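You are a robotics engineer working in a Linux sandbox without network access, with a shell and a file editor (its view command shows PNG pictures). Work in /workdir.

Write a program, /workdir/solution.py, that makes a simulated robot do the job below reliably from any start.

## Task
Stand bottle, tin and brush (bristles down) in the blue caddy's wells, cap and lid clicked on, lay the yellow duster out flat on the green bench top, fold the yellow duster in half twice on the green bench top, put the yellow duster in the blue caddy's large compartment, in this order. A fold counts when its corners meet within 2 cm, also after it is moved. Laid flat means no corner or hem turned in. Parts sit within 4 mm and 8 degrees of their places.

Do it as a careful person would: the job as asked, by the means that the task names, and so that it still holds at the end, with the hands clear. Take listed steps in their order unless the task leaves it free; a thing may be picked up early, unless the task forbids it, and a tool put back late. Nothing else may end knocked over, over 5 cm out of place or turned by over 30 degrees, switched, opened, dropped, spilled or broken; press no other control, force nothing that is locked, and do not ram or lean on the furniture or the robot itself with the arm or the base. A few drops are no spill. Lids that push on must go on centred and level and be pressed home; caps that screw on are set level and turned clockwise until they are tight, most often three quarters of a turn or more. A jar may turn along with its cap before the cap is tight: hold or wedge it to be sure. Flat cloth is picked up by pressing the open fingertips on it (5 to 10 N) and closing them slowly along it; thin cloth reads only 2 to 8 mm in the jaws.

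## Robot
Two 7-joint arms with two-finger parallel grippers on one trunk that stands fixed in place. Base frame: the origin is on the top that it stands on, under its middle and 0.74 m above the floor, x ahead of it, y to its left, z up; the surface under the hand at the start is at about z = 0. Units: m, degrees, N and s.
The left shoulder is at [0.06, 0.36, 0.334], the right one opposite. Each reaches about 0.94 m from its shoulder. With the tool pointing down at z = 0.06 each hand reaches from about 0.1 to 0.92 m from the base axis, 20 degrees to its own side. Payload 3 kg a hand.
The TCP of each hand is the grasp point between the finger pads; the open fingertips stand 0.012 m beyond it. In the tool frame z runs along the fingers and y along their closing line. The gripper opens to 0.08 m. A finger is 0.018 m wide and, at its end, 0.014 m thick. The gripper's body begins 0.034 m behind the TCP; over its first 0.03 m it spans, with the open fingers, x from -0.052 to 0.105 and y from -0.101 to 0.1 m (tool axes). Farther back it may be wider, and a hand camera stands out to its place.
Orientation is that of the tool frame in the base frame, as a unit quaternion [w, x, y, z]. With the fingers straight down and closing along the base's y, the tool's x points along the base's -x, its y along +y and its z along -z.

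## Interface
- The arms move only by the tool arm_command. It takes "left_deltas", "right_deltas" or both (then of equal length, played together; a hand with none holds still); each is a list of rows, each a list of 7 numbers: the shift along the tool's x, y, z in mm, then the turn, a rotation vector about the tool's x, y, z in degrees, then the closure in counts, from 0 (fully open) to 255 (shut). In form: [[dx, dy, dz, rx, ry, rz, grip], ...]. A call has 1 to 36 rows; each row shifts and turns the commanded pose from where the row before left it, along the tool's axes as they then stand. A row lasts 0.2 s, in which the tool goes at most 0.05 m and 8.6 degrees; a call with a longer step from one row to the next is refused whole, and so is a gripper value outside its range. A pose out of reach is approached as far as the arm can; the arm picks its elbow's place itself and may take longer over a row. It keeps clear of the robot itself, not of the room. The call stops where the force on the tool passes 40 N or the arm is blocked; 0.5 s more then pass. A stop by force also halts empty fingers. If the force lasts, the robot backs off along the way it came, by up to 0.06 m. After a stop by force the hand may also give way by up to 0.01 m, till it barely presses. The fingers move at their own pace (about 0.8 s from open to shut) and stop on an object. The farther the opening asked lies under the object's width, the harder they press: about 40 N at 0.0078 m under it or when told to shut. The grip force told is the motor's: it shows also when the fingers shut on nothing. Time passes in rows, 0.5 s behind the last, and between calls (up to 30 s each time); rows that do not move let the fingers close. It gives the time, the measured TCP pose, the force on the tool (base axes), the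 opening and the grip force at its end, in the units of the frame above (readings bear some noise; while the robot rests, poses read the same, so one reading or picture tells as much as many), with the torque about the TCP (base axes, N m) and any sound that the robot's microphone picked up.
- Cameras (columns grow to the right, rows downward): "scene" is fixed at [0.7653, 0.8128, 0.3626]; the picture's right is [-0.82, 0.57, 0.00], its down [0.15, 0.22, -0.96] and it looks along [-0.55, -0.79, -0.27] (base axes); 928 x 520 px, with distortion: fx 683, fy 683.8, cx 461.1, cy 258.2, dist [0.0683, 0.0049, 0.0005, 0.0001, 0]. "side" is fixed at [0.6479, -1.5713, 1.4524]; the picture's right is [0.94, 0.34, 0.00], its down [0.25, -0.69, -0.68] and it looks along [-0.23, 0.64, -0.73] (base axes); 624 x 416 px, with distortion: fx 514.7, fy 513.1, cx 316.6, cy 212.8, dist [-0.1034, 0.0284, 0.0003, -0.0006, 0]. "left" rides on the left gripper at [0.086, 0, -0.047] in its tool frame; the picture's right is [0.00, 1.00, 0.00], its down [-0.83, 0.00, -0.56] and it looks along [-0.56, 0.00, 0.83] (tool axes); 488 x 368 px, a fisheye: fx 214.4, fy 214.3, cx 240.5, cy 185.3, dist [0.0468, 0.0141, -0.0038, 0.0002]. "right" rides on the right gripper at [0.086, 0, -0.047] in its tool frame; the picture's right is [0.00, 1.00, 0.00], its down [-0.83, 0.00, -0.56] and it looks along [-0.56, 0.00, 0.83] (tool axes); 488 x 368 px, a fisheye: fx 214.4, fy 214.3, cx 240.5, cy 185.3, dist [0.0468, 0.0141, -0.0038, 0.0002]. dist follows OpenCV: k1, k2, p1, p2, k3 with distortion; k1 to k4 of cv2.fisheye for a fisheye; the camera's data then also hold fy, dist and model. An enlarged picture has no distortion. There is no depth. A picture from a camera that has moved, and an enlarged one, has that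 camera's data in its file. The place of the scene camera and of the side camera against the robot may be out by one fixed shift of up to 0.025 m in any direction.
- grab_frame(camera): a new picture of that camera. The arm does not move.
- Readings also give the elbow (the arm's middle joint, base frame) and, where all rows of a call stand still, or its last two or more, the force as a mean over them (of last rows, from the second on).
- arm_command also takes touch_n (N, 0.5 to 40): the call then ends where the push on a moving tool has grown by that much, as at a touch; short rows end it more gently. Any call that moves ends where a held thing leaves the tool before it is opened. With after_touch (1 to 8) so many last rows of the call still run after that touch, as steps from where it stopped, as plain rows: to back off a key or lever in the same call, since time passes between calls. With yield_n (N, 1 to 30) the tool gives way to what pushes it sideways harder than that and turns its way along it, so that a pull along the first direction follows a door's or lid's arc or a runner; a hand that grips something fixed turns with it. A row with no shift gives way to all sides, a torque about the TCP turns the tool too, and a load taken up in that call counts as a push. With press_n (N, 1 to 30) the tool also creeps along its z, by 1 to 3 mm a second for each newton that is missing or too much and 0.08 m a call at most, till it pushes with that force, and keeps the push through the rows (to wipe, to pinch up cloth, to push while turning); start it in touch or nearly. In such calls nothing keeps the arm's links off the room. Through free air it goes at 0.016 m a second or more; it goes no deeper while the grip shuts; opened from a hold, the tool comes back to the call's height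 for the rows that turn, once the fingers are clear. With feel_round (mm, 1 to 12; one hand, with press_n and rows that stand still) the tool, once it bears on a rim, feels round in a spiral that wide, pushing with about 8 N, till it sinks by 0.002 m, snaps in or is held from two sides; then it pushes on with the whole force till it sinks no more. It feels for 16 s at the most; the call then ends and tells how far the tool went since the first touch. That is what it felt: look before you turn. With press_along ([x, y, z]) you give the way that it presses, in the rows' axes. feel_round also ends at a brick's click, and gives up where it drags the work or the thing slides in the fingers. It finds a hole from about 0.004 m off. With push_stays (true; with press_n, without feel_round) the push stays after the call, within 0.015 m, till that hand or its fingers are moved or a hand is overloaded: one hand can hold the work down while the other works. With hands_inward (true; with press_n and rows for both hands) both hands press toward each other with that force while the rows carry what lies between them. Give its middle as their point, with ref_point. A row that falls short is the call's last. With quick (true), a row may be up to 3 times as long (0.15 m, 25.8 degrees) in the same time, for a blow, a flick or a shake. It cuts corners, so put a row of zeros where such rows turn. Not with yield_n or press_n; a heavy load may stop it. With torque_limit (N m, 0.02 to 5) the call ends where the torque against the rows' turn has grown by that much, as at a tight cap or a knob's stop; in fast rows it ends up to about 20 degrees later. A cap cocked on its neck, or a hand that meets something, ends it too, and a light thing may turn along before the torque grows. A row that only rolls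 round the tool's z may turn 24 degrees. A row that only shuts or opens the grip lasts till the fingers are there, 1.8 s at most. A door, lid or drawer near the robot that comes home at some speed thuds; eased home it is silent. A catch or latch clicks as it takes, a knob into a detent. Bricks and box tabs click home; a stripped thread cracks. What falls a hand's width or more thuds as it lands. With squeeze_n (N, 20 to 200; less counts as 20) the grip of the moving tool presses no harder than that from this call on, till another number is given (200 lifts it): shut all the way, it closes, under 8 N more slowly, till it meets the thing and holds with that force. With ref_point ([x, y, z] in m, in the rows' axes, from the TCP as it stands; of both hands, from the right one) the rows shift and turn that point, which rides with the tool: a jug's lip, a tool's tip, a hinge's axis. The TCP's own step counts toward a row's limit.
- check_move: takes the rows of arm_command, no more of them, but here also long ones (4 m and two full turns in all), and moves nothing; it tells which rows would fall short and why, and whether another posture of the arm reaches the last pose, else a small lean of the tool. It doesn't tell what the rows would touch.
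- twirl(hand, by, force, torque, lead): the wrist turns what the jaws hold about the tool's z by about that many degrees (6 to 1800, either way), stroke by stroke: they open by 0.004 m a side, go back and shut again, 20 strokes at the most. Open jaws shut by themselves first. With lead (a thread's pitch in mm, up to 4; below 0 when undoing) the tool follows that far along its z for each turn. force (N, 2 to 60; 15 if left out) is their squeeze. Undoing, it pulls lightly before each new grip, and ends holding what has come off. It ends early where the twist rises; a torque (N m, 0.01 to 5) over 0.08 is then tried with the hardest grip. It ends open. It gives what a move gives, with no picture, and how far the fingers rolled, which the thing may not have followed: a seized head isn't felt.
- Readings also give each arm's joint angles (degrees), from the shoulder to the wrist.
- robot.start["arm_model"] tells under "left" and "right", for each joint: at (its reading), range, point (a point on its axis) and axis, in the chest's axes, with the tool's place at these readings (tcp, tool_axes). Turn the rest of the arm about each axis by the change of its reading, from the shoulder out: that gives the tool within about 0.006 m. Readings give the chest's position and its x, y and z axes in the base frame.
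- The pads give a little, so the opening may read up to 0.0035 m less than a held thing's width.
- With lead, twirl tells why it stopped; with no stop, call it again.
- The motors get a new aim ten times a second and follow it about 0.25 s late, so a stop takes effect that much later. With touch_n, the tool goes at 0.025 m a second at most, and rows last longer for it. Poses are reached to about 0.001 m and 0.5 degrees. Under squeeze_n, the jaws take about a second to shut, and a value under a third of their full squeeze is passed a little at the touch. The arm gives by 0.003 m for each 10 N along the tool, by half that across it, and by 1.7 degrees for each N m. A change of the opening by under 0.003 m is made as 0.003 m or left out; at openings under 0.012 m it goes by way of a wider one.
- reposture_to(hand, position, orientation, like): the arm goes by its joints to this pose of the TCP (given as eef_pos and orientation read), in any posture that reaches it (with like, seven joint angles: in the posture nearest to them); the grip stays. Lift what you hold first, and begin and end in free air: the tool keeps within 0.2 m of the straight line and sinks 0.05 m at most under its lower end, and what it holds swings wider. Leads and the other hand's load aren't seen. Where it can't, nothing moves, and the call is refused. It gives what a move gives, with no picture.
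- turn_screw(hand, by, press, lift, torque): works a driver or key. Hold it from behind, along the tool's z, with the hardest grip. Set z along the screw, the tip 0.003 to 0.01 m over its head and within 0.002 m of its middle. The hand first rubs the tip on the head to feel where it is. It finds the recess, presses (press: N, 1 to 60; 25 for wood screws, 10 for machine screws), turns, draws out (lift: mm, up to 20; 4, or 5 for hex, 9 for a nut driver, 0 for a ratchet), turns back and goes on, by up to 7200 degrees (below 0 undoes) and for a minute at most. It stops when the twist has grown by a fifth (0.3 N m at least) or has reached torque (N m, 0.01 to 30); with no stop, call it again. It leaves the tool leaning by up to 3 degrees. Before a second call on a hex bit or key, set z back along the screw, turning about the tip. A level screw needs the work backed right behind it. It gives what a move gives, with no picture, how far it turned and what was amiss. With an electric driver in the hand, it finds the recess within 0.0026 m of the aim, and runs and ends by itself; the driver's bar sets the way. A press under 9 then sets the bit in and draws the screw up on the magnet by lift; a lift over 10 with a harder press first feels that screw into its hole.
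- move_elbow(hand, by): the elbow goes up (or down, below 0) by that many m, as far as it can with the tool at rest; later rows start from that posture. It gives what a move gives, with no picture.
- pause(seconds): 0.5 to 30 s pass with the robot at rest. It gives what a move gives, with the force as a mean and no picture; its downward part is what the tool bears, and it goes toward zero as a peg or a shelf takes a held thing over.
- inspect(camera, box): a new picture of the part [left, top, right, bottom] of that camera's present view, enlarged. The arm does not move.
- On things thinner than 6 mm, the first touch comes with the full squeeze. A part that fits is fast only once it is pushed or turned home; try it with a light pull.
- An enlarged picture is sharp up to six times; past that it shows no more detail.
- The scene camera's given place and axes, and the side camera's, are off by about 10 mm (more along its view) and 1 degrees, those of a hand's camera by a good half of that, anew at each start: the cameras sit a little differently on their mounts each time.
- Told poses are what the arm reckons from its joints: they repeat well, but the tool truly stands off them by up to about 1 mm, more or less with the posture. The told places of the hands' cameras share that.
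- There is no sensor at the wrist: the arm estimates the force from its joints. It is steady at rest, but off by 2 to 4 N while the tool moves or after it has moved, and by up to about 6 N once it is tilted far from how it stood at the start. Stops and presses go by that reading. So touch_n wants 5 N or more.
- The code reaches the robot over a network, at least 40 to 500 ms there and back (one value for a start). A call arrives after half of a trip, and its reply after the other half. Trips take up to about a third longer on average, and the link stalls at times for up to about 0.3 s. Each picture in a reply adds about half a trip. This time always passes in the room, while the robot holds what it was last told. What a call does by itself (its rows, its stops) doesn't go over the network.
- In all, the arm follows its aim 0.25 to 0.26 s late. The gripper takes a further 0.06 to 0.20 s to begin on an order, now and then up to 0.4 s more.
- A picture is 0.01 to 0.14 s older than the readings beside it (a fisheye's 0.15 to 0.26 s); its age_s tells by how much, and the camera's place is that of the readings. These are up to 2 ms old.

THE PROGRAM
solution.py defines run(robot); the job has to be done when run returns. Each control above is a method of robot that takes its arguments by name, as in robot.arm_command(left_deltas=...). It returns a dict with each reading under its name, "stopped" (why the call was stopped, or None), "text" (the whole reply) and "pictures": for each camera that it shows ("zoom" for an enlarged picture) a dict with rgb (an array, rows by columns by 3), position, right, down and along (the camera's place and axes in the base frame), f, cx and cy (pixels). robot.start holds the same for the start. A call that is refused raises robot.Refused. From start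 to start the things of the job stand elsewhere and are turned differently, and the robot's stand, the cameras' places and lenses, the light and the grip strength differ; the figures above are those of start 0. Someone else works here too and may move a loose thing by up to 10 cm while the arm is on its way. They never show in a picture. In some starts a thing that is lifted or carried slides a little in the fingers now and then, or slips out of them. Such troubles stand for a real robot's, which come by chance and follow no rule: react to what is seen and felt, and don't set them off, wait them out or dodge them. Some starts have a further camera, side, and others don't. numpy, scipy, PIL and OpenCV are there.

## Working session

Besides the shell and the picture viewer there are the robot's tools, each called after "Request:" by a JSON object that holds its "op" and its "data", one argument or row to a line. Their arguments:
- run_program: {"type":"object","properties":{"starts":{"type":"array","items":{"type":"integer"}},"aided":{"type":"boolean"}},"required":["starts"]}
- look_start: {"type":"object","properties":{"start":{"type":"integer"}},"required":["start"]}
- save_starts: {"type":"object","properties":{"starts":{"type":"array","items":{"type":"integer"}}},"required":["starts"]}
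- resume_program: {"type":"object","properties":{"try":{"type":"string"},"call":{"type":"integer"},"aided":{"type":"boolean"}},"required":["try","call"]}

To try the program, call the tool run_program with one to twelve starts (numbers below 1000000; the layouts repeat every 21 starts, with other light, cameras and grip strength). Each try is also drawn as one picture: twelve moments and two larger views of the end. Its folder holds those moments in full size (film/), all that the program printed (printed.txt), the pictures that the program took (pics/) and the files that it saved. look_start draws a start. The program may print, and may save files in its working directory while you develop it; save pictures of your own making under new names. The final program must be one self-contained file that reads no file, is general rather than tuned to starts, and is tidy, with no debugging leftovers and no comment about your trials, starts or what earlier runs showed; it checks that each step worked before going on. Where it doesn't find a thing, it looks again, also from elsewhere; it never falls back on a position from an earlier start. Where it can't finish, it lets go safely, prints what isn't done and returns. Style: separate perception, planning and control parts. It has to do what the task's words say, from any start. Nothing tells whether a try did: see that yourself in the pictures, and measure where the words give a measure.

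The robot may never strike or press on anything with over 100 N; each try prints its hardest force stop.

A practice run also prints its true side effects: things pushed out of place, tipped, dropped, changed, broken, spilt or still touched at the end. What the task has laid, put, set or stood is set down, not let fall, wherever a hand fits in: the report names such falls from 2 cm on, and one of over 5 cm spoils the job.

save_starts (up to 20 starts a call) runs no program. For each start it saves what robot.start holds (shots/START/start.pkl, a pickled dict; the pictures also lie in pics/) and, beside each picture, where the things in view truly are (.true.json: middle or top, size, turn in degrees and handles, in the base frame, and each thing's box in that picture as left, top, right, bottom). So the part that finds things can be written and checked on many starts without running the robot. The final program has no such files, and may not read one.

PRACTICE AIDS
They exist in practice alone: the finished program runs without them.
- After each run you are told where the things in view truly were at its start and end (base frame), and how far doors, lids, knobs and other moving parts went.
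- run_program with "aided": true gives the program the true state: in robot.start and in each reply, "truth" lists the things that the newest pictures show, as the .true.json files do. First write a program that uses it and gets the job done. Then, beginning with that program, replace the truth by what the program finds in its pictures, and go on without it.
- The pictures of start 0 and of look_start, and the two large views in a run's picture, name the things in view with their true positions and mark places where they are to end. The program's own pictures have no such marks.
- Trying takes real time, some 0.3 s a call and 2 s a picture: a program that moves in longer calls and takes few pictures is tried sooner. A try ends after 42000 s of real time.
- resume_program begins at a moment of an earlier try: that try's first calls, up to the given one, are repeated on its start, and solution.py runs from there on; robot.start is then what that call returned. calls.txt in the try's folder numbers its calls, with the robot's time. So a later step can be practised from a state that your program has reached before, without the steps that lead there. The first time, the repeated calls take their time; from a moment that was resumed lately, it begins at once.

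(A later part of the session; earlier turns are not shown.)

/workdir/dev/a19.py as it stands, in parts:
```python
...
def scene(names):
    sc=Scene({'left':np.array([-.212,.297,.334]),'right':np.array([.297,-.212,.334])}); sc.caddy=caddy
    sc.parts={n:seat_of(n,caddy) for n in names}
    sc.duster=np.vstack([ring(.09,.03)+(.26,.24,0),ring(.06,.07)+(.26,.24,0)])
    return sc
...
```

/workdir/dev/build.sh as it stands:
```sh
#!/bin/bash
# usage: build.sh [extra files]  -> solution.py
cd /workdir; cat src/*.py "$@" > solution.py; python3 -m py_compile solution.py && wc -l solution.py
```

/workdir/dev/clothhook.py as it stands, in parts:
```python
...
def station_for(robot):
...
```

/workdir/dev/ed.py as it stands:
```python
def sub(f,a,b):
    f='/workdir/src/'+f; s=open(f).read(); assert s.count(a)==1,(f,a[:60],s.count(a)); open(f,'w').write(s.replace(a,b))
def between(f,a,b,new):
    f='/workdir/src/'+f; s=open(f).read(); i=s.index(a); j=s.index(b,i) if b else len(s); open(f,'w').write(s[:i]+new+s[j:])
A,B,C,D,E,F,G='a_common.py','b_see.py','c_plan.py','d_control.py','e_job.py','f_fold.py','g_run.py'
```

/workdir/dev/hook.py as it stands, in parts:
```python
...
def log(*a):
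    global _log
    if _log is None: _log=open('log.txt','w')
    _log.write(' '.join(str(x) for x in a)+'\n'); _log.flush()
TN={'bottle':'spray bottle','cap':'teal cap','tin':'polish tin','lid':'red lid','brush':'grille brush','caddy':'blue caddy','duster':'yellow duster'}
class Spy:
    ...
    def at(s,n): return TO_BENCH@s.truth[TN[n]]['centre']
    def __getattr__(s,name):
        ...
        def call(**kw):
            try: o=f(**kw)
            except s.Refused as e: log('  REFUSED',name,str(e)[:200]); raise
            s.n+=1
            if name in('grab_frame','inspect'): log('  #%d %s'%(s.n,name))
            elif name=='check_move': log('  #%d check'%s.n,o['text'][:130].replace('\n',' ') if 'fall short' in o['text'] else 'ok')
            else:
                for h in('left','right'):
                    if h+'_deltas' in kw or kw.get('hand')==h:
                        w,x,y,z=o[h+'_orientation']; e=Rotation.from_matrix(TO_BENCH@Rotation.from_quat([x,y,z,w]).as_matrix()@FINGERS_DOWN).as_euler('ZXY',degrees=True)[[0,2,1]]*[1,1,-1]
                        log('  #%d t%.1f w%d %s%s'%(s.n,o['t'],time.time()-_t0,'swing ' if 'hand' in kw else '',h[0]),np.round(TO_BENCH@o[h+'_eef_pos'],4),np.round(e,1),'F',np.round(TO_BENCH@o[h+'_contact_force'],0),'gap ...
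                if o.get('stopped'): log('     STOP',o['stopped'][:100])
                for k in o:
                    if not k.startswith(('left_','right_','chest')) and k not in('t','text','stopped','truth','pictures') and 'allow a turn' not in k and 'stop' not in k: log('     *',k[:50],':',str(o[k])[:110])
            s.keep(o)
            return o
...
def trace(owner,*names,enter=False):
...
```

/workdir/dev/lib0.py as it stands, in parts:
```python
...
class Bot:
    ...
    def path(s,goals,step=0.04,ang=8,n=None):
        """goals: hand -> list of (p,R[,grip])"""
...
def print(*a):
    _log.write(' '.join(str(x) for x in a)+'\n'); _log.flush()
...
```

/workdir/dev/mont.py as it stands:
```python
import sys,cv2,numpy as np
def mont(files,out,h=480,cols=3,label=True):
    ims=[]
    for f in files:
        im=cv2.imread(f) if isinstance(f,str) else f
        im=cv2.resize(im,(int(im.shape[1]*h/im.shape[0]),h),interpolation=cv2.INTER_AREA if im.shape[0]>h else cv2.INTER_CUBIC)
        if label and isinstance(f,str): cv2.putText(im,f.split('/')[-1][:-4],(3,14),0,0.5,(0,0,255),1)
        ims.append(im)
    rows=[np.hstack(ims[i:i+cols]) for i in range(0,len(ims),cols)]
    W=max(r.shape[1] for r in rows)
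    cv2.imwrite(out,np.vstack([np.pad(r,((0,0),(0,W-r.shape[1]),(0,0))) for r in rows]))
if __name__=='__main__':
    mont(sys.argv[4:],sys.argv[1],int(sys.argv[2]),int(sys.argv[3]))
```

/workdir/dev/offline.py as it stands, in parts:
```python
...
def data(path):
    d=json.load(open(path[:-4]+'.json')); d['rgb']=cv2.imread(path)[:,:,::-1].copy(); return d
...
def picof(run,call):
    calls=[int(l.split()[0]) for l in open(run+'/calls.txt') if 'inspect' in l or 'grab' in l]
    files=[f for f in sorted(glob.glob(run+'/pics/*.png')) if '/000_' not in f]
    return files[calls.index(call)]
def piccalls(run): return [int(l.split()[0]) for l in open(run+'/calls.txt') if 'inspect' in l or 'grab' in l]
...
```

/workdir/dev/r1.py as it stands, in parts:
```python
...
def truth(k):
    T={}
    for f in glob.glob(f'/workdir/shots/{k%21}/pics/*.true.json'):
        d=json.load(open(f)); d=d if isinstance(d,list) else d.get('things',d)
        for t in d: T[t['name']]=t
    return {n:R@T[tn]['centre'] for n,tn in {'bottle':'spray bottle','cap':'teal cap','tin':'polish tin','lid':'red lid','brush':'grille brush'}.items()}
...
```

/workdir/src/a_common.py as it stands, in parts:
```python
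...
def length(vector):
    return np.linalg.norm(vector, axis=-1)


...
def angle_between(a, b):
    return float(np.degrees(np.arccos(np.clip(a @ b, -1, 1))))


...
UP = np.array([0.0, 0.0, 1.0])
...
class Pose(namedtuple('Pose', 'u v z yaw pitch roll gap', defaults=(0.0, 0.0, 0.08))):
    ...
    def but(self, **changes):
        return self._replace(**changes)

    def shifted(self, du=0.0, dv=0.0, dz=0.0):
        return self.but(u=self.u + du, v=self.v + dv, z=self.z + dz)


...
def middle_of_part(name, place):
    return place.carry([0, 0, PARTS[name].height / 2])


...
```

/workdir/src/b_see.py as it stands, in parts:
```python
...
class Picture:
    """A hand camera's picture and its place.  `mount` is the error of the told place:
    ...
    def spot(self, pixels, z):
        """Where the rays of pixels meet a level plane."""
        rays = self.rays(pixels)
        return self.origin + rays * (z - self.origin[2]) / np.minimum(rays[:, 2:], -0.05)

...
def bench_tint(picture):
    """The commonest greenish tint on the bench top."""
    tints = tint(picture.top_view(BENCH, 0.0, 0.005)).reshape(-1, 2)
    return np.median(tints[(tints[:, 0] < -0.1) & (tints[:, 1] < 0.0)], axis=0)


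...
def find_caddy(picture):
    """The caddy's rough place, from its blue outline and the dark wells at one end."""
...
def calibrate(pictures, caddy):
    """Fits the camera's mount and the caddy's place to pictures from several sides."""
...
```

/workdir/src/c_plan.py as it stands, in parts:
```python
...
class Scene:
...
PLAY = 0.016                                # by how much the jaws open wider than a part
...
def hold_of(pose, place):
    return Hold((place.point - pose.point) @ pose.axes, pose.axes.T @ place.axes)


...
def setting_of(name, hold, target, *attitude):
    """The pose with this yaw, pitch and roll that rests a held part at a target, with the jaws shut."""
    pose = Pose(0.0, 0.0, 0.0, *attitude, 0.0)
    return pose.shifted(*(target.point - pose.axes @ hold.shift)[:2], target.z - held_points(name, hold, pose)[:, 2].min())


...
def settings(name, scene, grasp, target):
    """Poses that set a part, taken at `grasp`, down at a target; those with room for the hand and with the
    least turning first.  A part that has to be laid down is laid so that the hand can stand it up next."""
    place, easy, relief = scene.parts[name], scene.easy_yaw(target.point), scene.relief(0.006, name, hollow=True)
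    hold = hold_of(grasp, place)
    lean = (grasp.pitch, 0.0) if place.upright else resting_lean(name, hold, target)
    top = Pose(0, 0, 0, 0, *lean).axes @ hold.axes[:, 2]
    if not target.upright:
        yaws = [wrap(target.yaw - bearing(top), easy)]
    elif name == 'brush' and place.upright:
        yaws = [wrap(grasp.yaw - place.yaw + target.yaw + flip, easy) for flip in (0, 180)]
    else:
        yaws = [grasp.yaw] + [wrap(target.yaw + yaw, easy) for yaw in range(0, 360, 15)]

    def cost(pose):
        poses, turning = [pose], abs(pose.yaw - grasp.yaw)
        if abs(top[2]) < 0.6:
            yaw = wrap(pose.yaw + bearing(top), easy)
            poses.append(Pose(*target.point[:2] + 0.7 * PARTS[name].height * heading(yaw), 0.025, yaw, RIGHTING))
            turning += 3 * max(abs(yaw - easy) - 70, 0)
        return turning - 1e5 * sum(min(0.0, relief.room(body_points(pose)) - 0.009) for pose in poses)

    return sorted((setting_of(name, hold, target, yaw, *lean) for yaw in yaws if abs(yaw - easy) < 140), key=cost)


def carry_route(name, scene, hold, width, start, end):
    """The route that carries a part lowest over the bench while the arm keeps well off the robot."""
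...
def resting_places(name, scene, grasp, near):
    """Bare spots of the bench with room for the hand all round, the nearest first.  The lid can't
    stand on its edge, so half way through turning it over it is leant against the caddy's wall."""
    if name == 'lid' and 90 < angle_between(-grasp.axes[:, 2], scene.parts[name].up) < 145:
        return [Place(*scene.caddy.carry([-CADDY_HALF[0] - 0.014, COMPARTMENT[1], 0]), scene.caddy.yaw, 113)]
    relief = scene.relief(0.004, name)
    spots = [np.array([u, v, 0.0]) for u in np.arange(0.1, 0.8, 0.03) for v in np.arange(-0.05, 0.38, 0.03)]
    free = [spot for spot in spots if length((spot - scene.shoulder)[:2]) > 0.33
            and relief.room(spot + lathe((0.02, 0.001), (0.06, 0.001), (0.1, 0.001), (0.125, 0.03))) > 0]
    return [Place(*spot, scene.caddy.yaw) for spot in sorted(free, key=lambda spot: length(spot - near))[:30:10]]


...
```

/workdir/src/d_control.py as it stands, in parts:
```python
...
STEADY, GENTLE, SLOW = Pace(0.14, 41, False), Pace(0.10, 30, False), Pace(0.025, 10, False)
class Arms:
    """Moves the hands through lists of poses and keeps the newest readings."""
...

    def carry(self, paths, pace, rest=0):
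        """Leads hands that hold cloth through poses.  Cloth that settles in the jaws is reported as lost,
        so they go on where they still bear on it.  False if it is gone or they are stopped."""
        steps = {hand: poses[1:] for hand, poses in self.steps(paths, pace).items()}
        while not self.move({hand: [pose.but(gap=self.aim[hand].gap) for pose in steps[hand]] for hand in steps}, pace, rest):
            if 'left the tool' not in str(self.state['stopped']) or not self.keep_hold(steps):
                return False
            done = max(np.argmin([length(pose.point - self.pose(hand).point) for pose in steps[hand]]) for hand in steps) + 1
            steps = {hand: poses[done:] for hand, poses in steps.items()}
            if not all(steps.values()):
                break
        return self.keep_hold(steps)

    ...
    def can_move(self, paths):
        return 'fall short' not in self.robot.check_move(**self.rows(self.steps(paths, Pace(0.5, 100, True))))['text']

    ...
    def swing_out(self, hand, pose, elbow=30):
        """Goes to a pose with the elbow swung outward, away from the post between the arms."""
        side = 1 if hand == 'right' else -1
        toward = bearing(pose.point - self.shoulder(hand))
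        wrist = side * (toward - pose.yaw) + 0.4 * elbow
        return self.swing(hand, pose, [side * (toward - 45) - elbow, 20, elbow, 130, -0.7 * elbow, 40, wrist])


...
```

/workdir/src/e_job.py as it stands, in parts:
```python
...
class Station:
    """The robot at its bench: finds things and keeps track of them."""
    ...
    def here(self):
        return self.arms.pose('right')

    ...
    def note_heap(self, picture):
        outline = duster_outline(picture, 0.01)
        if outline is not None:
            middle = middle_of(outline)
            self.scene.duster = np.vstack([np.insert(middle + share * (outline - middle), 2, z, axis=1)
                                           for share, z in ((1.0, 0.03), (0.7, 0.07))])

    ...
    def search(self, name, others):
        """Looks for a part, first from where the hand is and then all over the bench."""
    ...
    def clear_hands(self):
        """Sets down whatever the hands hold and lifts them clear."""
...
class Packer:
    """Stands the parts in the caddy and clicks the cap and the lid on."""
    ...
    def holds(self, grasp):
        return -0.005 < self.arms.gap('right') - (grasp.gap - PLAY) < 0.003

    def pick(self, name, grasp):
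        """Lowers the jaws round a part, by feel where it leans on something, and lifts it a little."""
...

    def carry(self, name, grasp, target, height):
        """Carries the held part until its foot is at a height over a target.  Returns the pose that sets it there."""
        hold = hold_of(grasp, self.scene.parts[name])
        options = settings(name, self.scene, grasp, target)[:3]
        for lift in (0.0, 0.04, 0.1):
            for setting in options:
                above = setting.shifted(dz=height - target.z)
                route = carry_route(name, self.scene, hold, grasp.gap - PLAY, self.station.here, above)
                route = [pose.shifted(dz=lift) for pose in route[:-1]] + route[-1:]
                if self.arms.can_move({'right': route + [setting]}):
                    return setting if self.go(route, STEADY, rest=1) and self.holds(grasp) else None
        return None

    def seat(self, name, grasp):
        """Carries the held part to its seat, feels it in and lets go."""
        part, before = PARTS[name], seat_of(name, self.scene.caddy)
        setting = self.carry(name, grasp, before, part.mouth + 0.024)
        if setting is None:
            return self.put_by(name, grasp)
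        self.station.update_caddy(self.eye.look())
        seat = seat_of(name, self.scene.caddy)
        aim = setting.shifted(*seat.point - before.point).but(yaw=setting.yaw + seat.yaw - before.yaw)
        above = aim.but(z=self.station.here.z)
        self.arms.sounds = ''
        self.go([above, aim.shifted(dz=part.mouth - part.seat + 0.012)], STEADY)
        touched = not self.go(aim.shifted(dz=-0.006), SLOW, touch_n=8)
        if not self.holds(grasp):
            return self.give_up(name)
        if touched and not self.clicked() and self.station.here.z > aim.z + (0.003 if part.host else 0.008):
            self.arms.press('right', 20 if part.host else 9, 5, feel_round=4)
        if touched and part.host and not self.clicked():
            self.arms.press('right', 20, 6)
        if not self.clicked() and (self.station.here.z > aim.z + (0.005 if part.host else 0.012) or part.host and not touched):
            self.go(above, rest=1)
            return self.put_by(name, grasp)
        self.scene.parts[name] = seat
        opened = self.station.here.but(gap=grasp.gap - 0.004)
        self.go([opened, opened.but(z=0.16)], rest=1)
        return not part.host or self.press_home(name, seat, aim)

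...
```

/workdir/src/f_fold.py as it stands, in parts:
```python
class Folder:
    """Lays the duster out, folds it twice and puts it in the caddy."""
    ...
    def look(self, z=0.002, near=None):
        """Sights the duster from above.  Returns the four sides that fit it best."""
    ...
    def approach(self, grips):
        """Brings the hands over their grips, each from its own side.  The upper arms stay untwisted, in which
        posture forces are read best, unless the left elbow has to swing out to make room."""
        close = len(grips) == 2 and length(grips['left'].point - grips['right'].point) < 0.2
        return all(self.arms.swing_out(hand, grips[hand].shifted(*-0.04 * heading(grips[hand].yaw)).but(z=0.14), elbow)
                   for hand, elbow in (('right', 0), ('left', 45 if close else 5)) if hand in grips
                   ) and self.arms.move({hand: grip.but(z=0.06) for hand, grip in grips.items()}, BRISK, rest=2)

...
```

View /workdir/runs/104_start61/film.png

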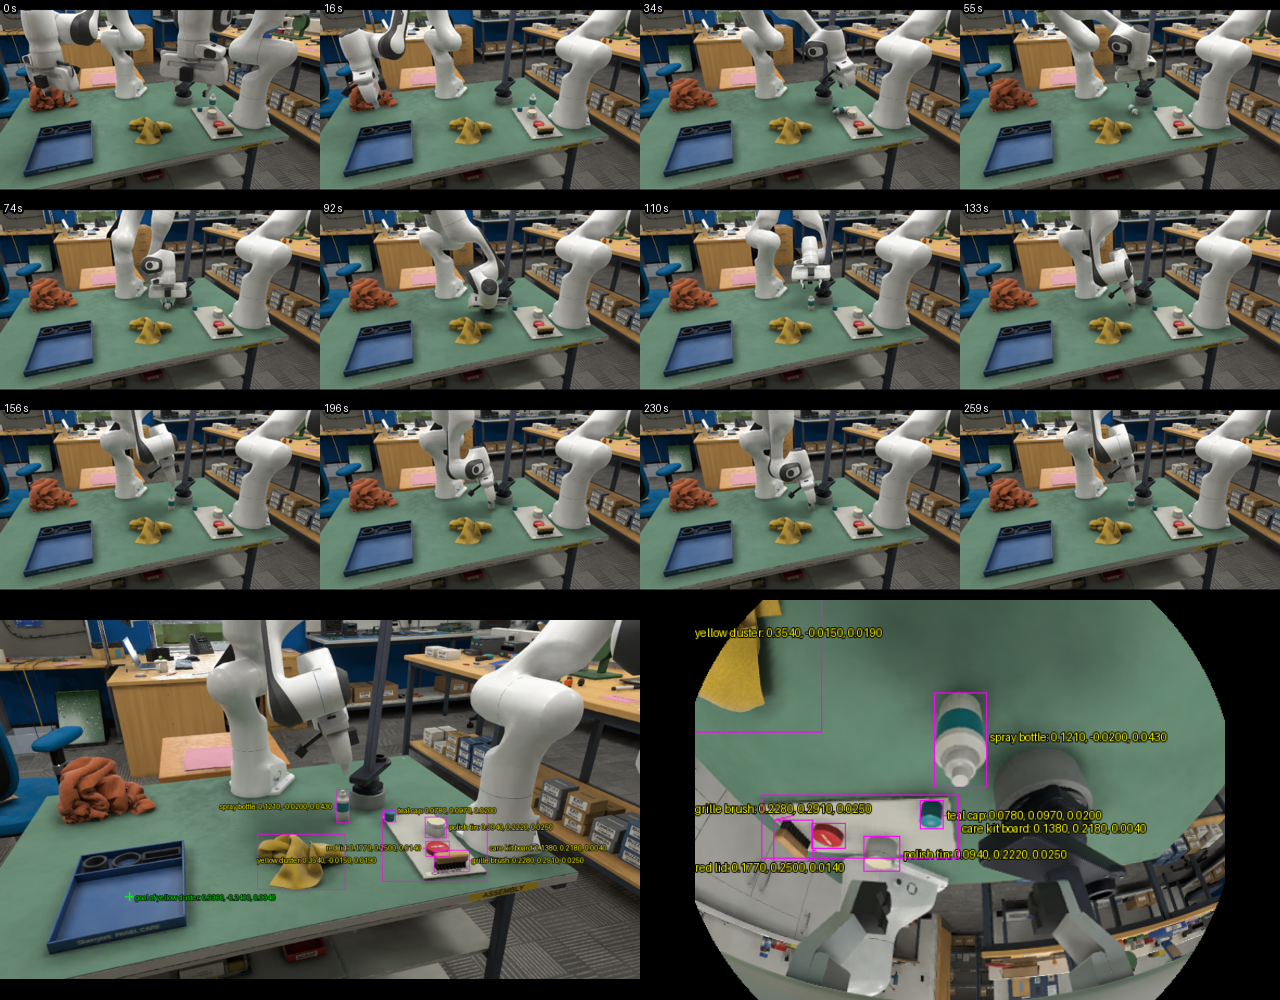

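```bash
cd /workdir; cat > dev/x75.py <<'E'
def run(robot):
    "resume of an unhooked run: the station is rebuilt from that run's pictures"
    try:
        r,st=station_for(robot); G=globals()
        trace(G,'see_parts','fit_askew'); trace(Packer,'pack','approach','pick','seat','carry','put_by','is_seated','press_home',enter=True); trace(Station,'study',enter=True)
        cm=Arms.can_move
        def cm2(s,paths):
            o=cm(s,paths)
            if not o: log('     path',np.round(np.array(paths['right'])[:,:5],2)[::3].tolist())
            return o
        Arms.can_move=cm2
        exec(open('/workdir/my/var.py').read(),globals(),locals())
    except Exception: log(traceback.format_exc()); print('crash')
E
cat > dev/mkstation.py <<'E'
# usage: mkstation.py RUN_DIR : rebuilds my/station{k}.pkl from an unhooked run's first pictures
exec(open('/workdir/dev/offline.py').read())
run=sys.argv[1]; k=run.split('start')[-1]
P=[Picture(data(picof(run,c)),np.zeros(6)) for c in piccalls(run)[:7]]; cast=P[0].cast=bench_tint(P[0]); M,c,e=calibrate(P,find_caddy(P[0]))
start=pickle.load(open(f'/workdir/shots/{k}/start.pkl','rb'))
pickle.dump((M,cast,tuple(c),start),open(f'/workdir/my/station{k}.pkl','wb')); print(M,c,e)
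E
cat > my/var.py <<'E'
st.note_heap(st.eye.look()); st.arms.aim['right']=st.arms.aim['right'].but(gap=.05)
p=Packer(st); st.search('bottle',p.loose); g=p.approach('bottle',0); p.pick('bottle',g); p.seat('bottle',g)
E
sed -i "s/o\['text'\]\[:130\]/o['text'][:260]/" dev/hook.py; bash dev/build.sh dev/hook.py dev/clothhook.py dev/x75.py; sed -n 166,171p runs/104_start61/calls.txt
```

```text
2006 solution.py
166 130.6 s arm_command
167 132.1 s arm_command
168 133.2 s arm_command
169 134.9 s arm_command
170 135.0 s grab_frame
171 135.4 s inspect
```

Request:
{"op": "save_starts", "data": {
  "starts": [61,70]
}}

```text
shots/61: start.pkl, pics/000_scene.true.json, pics/000_right.true.json, pics/000_left.true.json, pics/000_side.true.json
shots/70: start.pkl, pics/000_scene.true.json, pics/000_right.true.json, pics/000_left.true.json, pics/000_side.true.json
```

```bash
cd /workdir; python3 dev/mkstation.py runs/104_start61
```

```text
[-0.0016 -0.001   0.0034 -0.0068 -0.0022 -0.0002] Place(u=np.float64(0.6201399271638444), v=np.float64(0.23958525908432907), z=0.0, yaw=np.float64(-0.15374072768575475), tilt=0.0, roll=0.0) 0.0001984652425196754
```

Request:
{"op": "resume_program", "data": {
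  "try": "104_start61",
  "call": 169,
  "aided": true
}}

```text
start 61: the program ran to its end; ended at 153 s after 32 calls; force stops 0; side effects: none; picture: runs/106_start61/film.png
truly, at the start (base frame, m): spray bottle middle [0.027, 0.173, 0.051], turned 129.0 degrees; polish tin middle [0.115, 0.199, 0.025], turned 129.0 degrees; grille brush middle [0.228, 0.291, 0.025], turned 129.0 degrees; teal cap middle [0.079, 0.124, 0.02], turned 129.0 degrees; red lid middle [0.177, 0.25, 0.014], turned 129.0 degrees; yellow duster middle [0.354, -0.015, 0.019], its own corners [[0.332, -0.123, 0.001], [0.287, -0.022, 0.001], [0.302, -0.011, 0.013], [0.46, -0.025, 0.001]], 25% lying open; green bench top top [0.247, -0.177, 0.0], turned 135.0 degrees; blue caddy's large compartment top [0.636, -0.24, 0.004], turned 135.0 degrees; blue caddy middle [0.608, -0.269, 0.013], turned 135.0 degrees
truly, at the end (base frame, m): spray bottle middle [0.122, -0.019, 0.043], turned 179.0 degrees; polish tin middle [0.094, 0.222, 0.025], turned 129.0 degrees; grille brush middle [0.228, 0.291, 0.025], turned 129.0 degrees; teal cap middle [0.078, 0.097, 0.02], turned 126.0 degrees; red lid middle [0.177, 0.25, 0.014], turned 129.0 degrees; yellow duster middle [0.354, -0.015, 0.019], its own corners [[0.332, -0.123, 0.001], [0.287, -0.022, 0.001], [0.302, -0.011, 0.013], [0.46, -0.025, 0.001]], 25% lying open; green bench top top [0.247, -0.177, 0.0], turned 135.0 degrees; blue caddy's large compartment top [0.636, -0.24, 0.004], turned 135.0 degrees; care kit board middle [0.138, 0.218, 0.004], turned 129.0 degrees
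```

```bash
cd /workdir; grep -vE "inspect|grab_frame|see_parts" runs/105_start61/log.txt | cut -c1-420
```

```text
grep: runs/105_start61/log.txt: No such file or directory
```

```bash
cd /workdir; grep -vE "inspect|grab_frame|see_parts" runs/106_start61/log.txt | cut -c1-400 | head -50
```

```text
      T bottle [0.099  0.0721 0.043 ] yaw 179.0 tilt 0
      T cap [-0.0134  0.1237  0.02  ] yaw 126.0 tilt 0
      T tin [-0.0905  0.2234  0.025 ] yaw 129.0 tilt 0
      T lid [-0.0516  0.3019  0.014 ] yaw 129.0 tilt 0
      T brush [-0.0445  0.367   0.025 ] yaw 129.0 tilt 0
      T duster [[0.322, 0.148, 0.001], [0.218, 0.187, 0.001], [0.221, 0.206, 0.013], [0.343, 0.308, 0.001]] open 0.25 0.068
>> approach (., bottle, 0)
  #14 check ok
  #15 t140.5 w467 r [0.0989 0.0692 0.1302] [169.9 -15.   -0.1] F [-0.  1. -1.] gap 0.05 gf 0 q [  59    9    7  143 -148  -23   91]
<< approach  (0.0992, 0.0696, 0.0520, 169.9983, -15, 0, 0.0500)
>> pick (., bottle, (0.0992, 0.0696, 0.0520, 169.9983, -15, 0, 0.0500))
  #17 t142.4 w474 r [0.0991 0.0693 0.0522] [170.1 -14.8  -0. ] F [ 0. -0. -1.] gap 0.05 gf 0 q [  45   22   17  144 -138  -11   74]
  #18 t143.9 w479 r [0.0993 0.0701 0.0641] [170.  -14.7  -0. ] F [ 2.  0. -2.] gap 0.033 gf 25 q [  48   20   14  144 -138  -13   75]
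      T bottle [0.099  0.0721 0.055 ] yaw 179.0 tilt 0
<< pick  True
>> seat (., bottle, (0.0992, 0.0696, 0.0520, 169.9983, -15, 0, 0.0500))
>> carry (., bottle, (0.0992, 0.0696, 0.0520, 169.9983, -15, 0, 0.0500), (0.6939, 0.1364, 0.0040, -0.1537, 0.0000, 0.0000), 0.0500)
  #19 check right hand would fall short: row 17, 18, 19, 20, 21, 22, 23 (row 17: joint 5, 6 at its end (1 is at the shoulder); short by 0.027 m and 0.0 degrees; another posture of the arm reaches the last pose)
     path [[0.1, 0.07, 0.07, 170.01, -14.75], [0.18, 0.09, 0.07, 170.01, -14.75], [0.26, 0.1, 0.07, 170.01, -14.77], [0.34, 0.1, 0.07, 170.01, -14.82], [0.43, 0.08, 0.07, 170.01, -14.86], [0.51, 0.04, 0.07, 170.0, -14.91], [0.59, 0.05, 0.08, 170.0, -14.96], [0.67, 0.1, 0.1, 170.0, -15.0], [0.69, 0.14, 0.06, 170.0, -15.0]]
  #20 check right hand would fall short: row 17, 18, 19, 20, 21, 22, 23 (row 17: joint 5, 6 at its end (1 is at the shoulder); short by 0.019 m and 0.0 degrees; another posture of the arm reaches the last pose)
     path [[0.1, 0.07, 0.07, 170.01, -14.75], [0.18, 0.09, 0.07, 170.01, -14.75], [0.26, 0.1, 0.07, 169.51, -14.77], [0.34, 0.1, 0.07, 168.57, -14.82], [0.43, 0.08, 0.07, 167.63, -14.86], [0.51, 0.04, 0.07, 166.69, -14.91], [0.59, 0.05, 0.08, 165.75, -14.96], [0.67, 0.1, 0.1, 164.85, -15.0], [0.69, 0.14, 0.06, 164.85, -15.0]]
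  #21 check right hand would fall short: row 16, 17, 18, 19, 20, 21, 22, 23 (row 16: joint 5, 6 at its end (1 is at the shoulder); short by 0.019 m and 1.0 degrees; another posture of the arm reaches the last pose)
     path [[0.1, 0.07, 0.07, 170.01, -14.75], [0.18, 0.09, 0.07, 170.01, -14.75], [0.26, 0.1, 0.07, 170.97, -14.77], [0.34, 0.1, 0.07, 172.76, -14.82], [0.43, 0.08, 0.07, 174.54, -14.86], [0.51, 0.04, 0.07, 176.33, -14.91], [0.59, 0.05, 0.08, 178.12, -14.96], [0.67, 0.1, 0.1, 179.85, -15.0], [0.69, 0.14, 0.06, 179.85, -15.0]]
  #22 check right hand would fall short: row 14, 15, 16, 17, 18, 19, 20, 21, 22, 23 (row 14: joint 5, 6 at its end (1 is at the shoulder); short by 0.011 m and 1.0 degrees; another posture of the arm reaches the last pose)
     path [[0.1, 0.07, 0.11, 170.01, -14.75], [0.18, 0.09, 0.11, 170.01, -14.75], [0.26, 0.1, 0.11, 170.01, -14.77], [0.34, 0.1, 0.11, 170.01, -14.82], [0.43, 0.08, 0.11, 170.01, -14.86], [0.51, 0.04, 0.11, 170.0, -14.91], [0.59, 0.05, 0.12, 170.0, -14.96], [0.67, 0.1, 0.14, 170.0, -15.0], [0.69, 0.14, 0.06, 170.0, -15.0]]
  #23 check right hand would fall short: row 15, 16, 17, 18, 19, 20, 21, 22, 23 (row 15: joint 5, 6 at its end (1 is at the shoulder); short by 0.032 m and 0.0 degrees; another posture of the arm reaches the last pose)
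     path [[0.1, 0.07, 0.11, 170.01, -14.75], [0.18, 0.09, 0.11, 170.01, -14.75], [0.26, 0.1, 0.11, 169.51, -14.77], [0.34, 0.1, 0.11, 168.57, -14.82], [0.43, 0.08, 0.11, 167.63, -14.86], [0.51, 0.04, 0.11, 166.69, -14.91], [0.59, 0.05, 0.12, 165.75, -14.96], [0.67, 0.1, 0.14, 164.85, -15.0], [0.69, 0.14, 0.06, 164.85, -15.0]]
  #24 check right hand would fall short: row 14, 15, 16, 17, 18, 19, 20, 21, 22, 23 (row 14: joint 5, 6 at its end (1 is at the shoulder); short by 0.032 m and 1.0 degrees; another posture of the arm reaches the last pose)
     path [[0.1, 0.07, 0.11, 170.01, -14.75], [0.18, 0.09, 0.11, 170.01, -14.75], [0.26, 0.1, 0.11, 170.97, -14.77], [0.34, 0.1, 0.11, 172.76, -14.82], [0.43, 0.08, 0.11, 174.54, -14.86], [0.51, 0.04, 0.11, 176.33, -14.91], [0.59, 0.05, 0.12, 178.12, -14.96], [0.67, 0.1, 0.14, 179.85, -15.0], [0.69, 0.14, 0.06, 179.85, -15.0]]
  #25 check right hand would fall short: row 9, 10, 11, 12, 13, 14, 15, 16, 17, 18, 19, 20, 21, 22, 23, 24, 25, 26 (row 9: joint 5, 6 at its end (1 is at the shoulder); short by 0.019 m and 0.0 degrees; another posture of the arm reaches the last pose)
     path [[0.1, 0.07, 0.17, 170.01, -14.75], [0.18, 0.09, 0.17, 170.01, -14.75], [0.26, 0.1, 0.17, 170.01, -14.77], [0.34, 0.1, 0.17, 170.01, -14.82], [0.43, 0.08, 0.17, 170.01, -14.86], [0.51, 0.04, 0.17, 170.0, -14.91], [0.59, 0.05, 0.18, 170.0, -14.96], [0.67, 0.1, 0.2, 170.0, -15.0], [0.69, 0.14, 0.06, 170.0, -15.0]]
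  #26 check right hand would fall short: row 9, 10, 11, 12, 13, 14, 15, 16, 17, 18, 19, 20, 21, 22, 23, 24, 25, 26 (row 9: joint 5, 6 at its end (1 is at the shoulder); short by 0.01 m and 0.0 degrees; another posture of the arm reaches the last pose)
     path [[0.1, 0.07, 0.17, 170.01, -14.75], [0.18, 0.09, 0.17, 170.01, -14.75], [0.26, 0.1, 0.17, 169.51, -14.77], [0.34, 0.1, 0.17, 168.57, -14.82], [0.43, 0.08, 0.17, 167.63, -14.86], [0.51, 0.04, 0.17, 166.69, -14.91], [0.59, 0.05, 0.18, 165.75, -14.96], [0.67, 0.1, 0.2, 164.85, -15.0], [0.69, 0.14, 0.06, 164.85, -15.0]]
  #27 check right hand would fall short: row 9, 10, 11, 12, 13, 14, 15, 16, 17, 18, 19, 20, 21, 22, 23, 24, 25, 26 (row 9: joint 5, 6 at its end (1 is at the shoulder); short by 0.019 m and 1.0 degrees; another posture of the arm reaches the last pose)
     path [[0.1, 0.07, 0.17, 170.01, -14.75], [0.18, 0.09, 0.17, 170.01, -14.75], [0.26, 0.1, 0.17, 170.97, -14.77], [0.34, 0.1, 0.17, 172.76, -14.82], [0.43, 0.08, 0.17, 174.54, -14.86], [0.51, 0.04, 0.17, 176.33, -14.91], [0.59, 0.05, 0.18, 178.12, -14.96], [0.67, 0.1, 0.2, 179.85, -15.0], [0.69, 0.14, 0.06, 179.85, -15.0]]
<< carry  None
>> put_by (., bottle, (0.0992, 0.0696, 0.0520, 169.9983, -15, 0, 0.0500))
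>> carry (., bottle, (0.0992, 0.0696, 0.0520, 169.9983, -15, 0, 0.0500), (0.1000, 0.0700, 0.0000, -0.1537, 0.0000, 0.0000), 0.0120)
  #28 check ok
  #29 t148.3 w504 r [0.1001 0.0697 0.0638] [170.1 -15.3  -0. ] F [ 0. -1. -1.] gap 0.033 gf 24 q [  45   20   16  145 -137  -12   74]
      T bottle [0.0997 0.0714 0.055 ] yaw 179.0 tilt 0
<< carry  (0.1000, 0.0700, 0.0520, 169.9983, -15, 0.0000, 0.0000)
  #30 t149.8 w511 r [0.1    0.0707 0.0521] [170.1 -15.2  -0.1] F [ 1. -2. -0.] gap 0.033 gf 24 q [  44   23   18  144 -137  -11   72]
     STOP stopped in row 3 (right hand): the force on the tool changed by as much as was asked; the commanded 
      T bottle [0.0997 0.0728 0.043 ] yaw 179.0 tilt 0
  #31 t150.9 w515 r [0.1    0.0707 0.0521] [170.1 -15.2  -0.1] F [ 2. -1. -1.] gap 0.046 gf 0 q [  44   23   18  144 -137  -11   72]
  #32 t152.6 w519 r [0.0992 0.0692 0.1602] [170.  -15.2   0.4] F [ 1.  0. -1.] gap 0.062 gf 0 q [  68    5   -2  143 -151  -27   95]
<< put_by  False
<< seat  False
```

```bash
cd /workdir; cat > dev/e106.py <<'E'
from ed import *
sub(C,'''    """Poses that set a part, taken at `grasp`, down at a target; those with room for the hand and with the
    least turning first.  A part that has to be laid down is laid so that the hand can stand it up next."""''',
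'''    """Poses with room for the hand that set a part, taken at `grasp`, down at a target: two with the least turning,
    then the easiest for the arm.  A part that has to be laid down is laid so that the hand can stand it up next."""''')
sub(C,'''    def cost(pose):
        poses, turning = [pose], abs(pose.yaw - grasp.yaw)
''','''    def cost(pose, liked):
        poses, turning = [pose], abs(pose.yaw - liked)
''')
sub(C,'''    return sorted((setting_of(name, hold, target, yaw, *lean) for yaw in yaws if abs(yaw - easy) < 140), key=cost)
''','''    options = [setting_of(name, hold, target, yaw, *lean) for yaw in yaws if abs(yaw - easy) < 140]
    return [pose for liked, count in ((grasp.yaw, 2), (easy, 1))
            for pose in sorted(options, key=lambda pose: cost(pose, liked))[:count]]
''')
sub(C,'''    free = [spot for spot in spots if length((spot - scene.shoulder)[:2]) > 0.33
''','''    free = [spot for spot in spots if length((spot - scene.shoulder)[:2]) > 0.33
            and all(length(spot[:2] - middle) > radius + 0.125 for middle, radius in scene.columns)
''')
between(E,"    def carry(self","    def seat(",'''    def carry(self, name, grasp, target, height):
        """Carries the held part until its foot is at a height over a target: low over the bench if the arm
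        can follow, or else high up and into another posture.  Returns the pose that sets it there."""
        hold, options = hold_of(grasp, self.scene.parts[name]), settings(name, self.scene, grasp, target)
        for lift, setting in product((0.0, 0.05), dict.fromkeys(options)):
            above = setting.shifted(dz=height - target.z)
            route = carry_route(name, self.scene, hold, grasp.gap - PLAY, self.station.here, above)
            route = [pose.shifted(dz=lift) for pose in route[:-1]] + route[-1:]
            if self.arms.can_move({'right': route + [setting]}):
                return setting if self.go(route, STEADY, rest=1) and self.holds(grasp) else None
        for setting in dict.fromkeys(reversed(options)):
            above = setting.shifted(dz=height - target.z)
            self.go(self.station.here.but(z=0.21), STEADY)
            if (self.holds(grasp) and self.station.here.z > 0.19 and self.arms.swing_out('right', above.but(z=0.21))
                    and self.arms.can_move({'right': [above, setting]})):
                return setting if self.go(above, STEADY, rest=1) and self.holds(grasp) else None
        return None

''')
E
cd dev; python3 e106.py; cd ..
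cat > dev/x76.py <<'E'
_run=run
def run(robot):
    "parts only; each is let go once somewhere on its way"
    r=Spy(robot); G=globals(); rng=np.random.default_rng(r.k); left=dict(DROPS); cur=[]
    trace(G,'see_parts'); trace(Packer,'pack','approach','pick','seat','carry','put_by','is_seated','press_home',enter=True); trace(Station,'study',enter=True)
    fa=G['fit_askew']
    def fa2(views,name,part,near,known):
        o=fa(views,name,part,near,known)
        if o: log('   ASKEW',name,part.colour,middle_of_part(name,o).round(4),'tilt',round(angle_between(o.up,UP)),'true',r.at(name).round(4),r.truth[TN[name]]['tilt'])
        return o
    G['fit_askew']=fa2
    gr=Station.get_ready
    def gr2(st):
        gr(st); pickle.dump((st.eye.mount,st.eye.cast,tuple(st.scene.caddy),{k:v for k,v in robot.start.items() if k!='truth'}),open('/workdir/my/station%d.pkl'%r.k,'wb'))
    Station.get_ready=gr2
    carry=Packer.carry
    def carry2(s,name,grasp,target,height):
        go=s.go
        def go2(path,*a,**k):
            if isinstance(path,list) and len(path)>5 and height>.02 and left.get(name,0)>0:
                left[name]-=1; n=int(rng.integers(1,len(path)-1)); log('   DROP',name,n,'of',len(path),path[n].point)
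                go(path[:n]+[p.but(gap=grasp.gap) for p in path[n:n+2]],*a,**k); go(s.station.here.but(z=s.station.here.z+.03)); return False
            return go(path,*a,**k)
        s.go=go2
        try: return carry(s,name,grasp,target,height)
        finally: s.go=go
    Packer.carry=carry2
    pack=Packer.pack
    def pack2(s,name):
        try: pack(s,name)
        except Stuck as e: log('STUCK',e); s.station.clear_hands(); s.loose.remove(name)
        except Exception: log(traceback.format_exc()); raise
    Packer.pack=pack2
    Folder.put_away=lambda s:None
    _run(r)
E
echo "DROPS=dict(bottle=1,tin=1,brush=1,cap=1,lid=1)" > dev/f2.py; bash dev/build.sh dev/hook.py dev/f2.py dev/x76.py
```

```text
1973 solution.py
```

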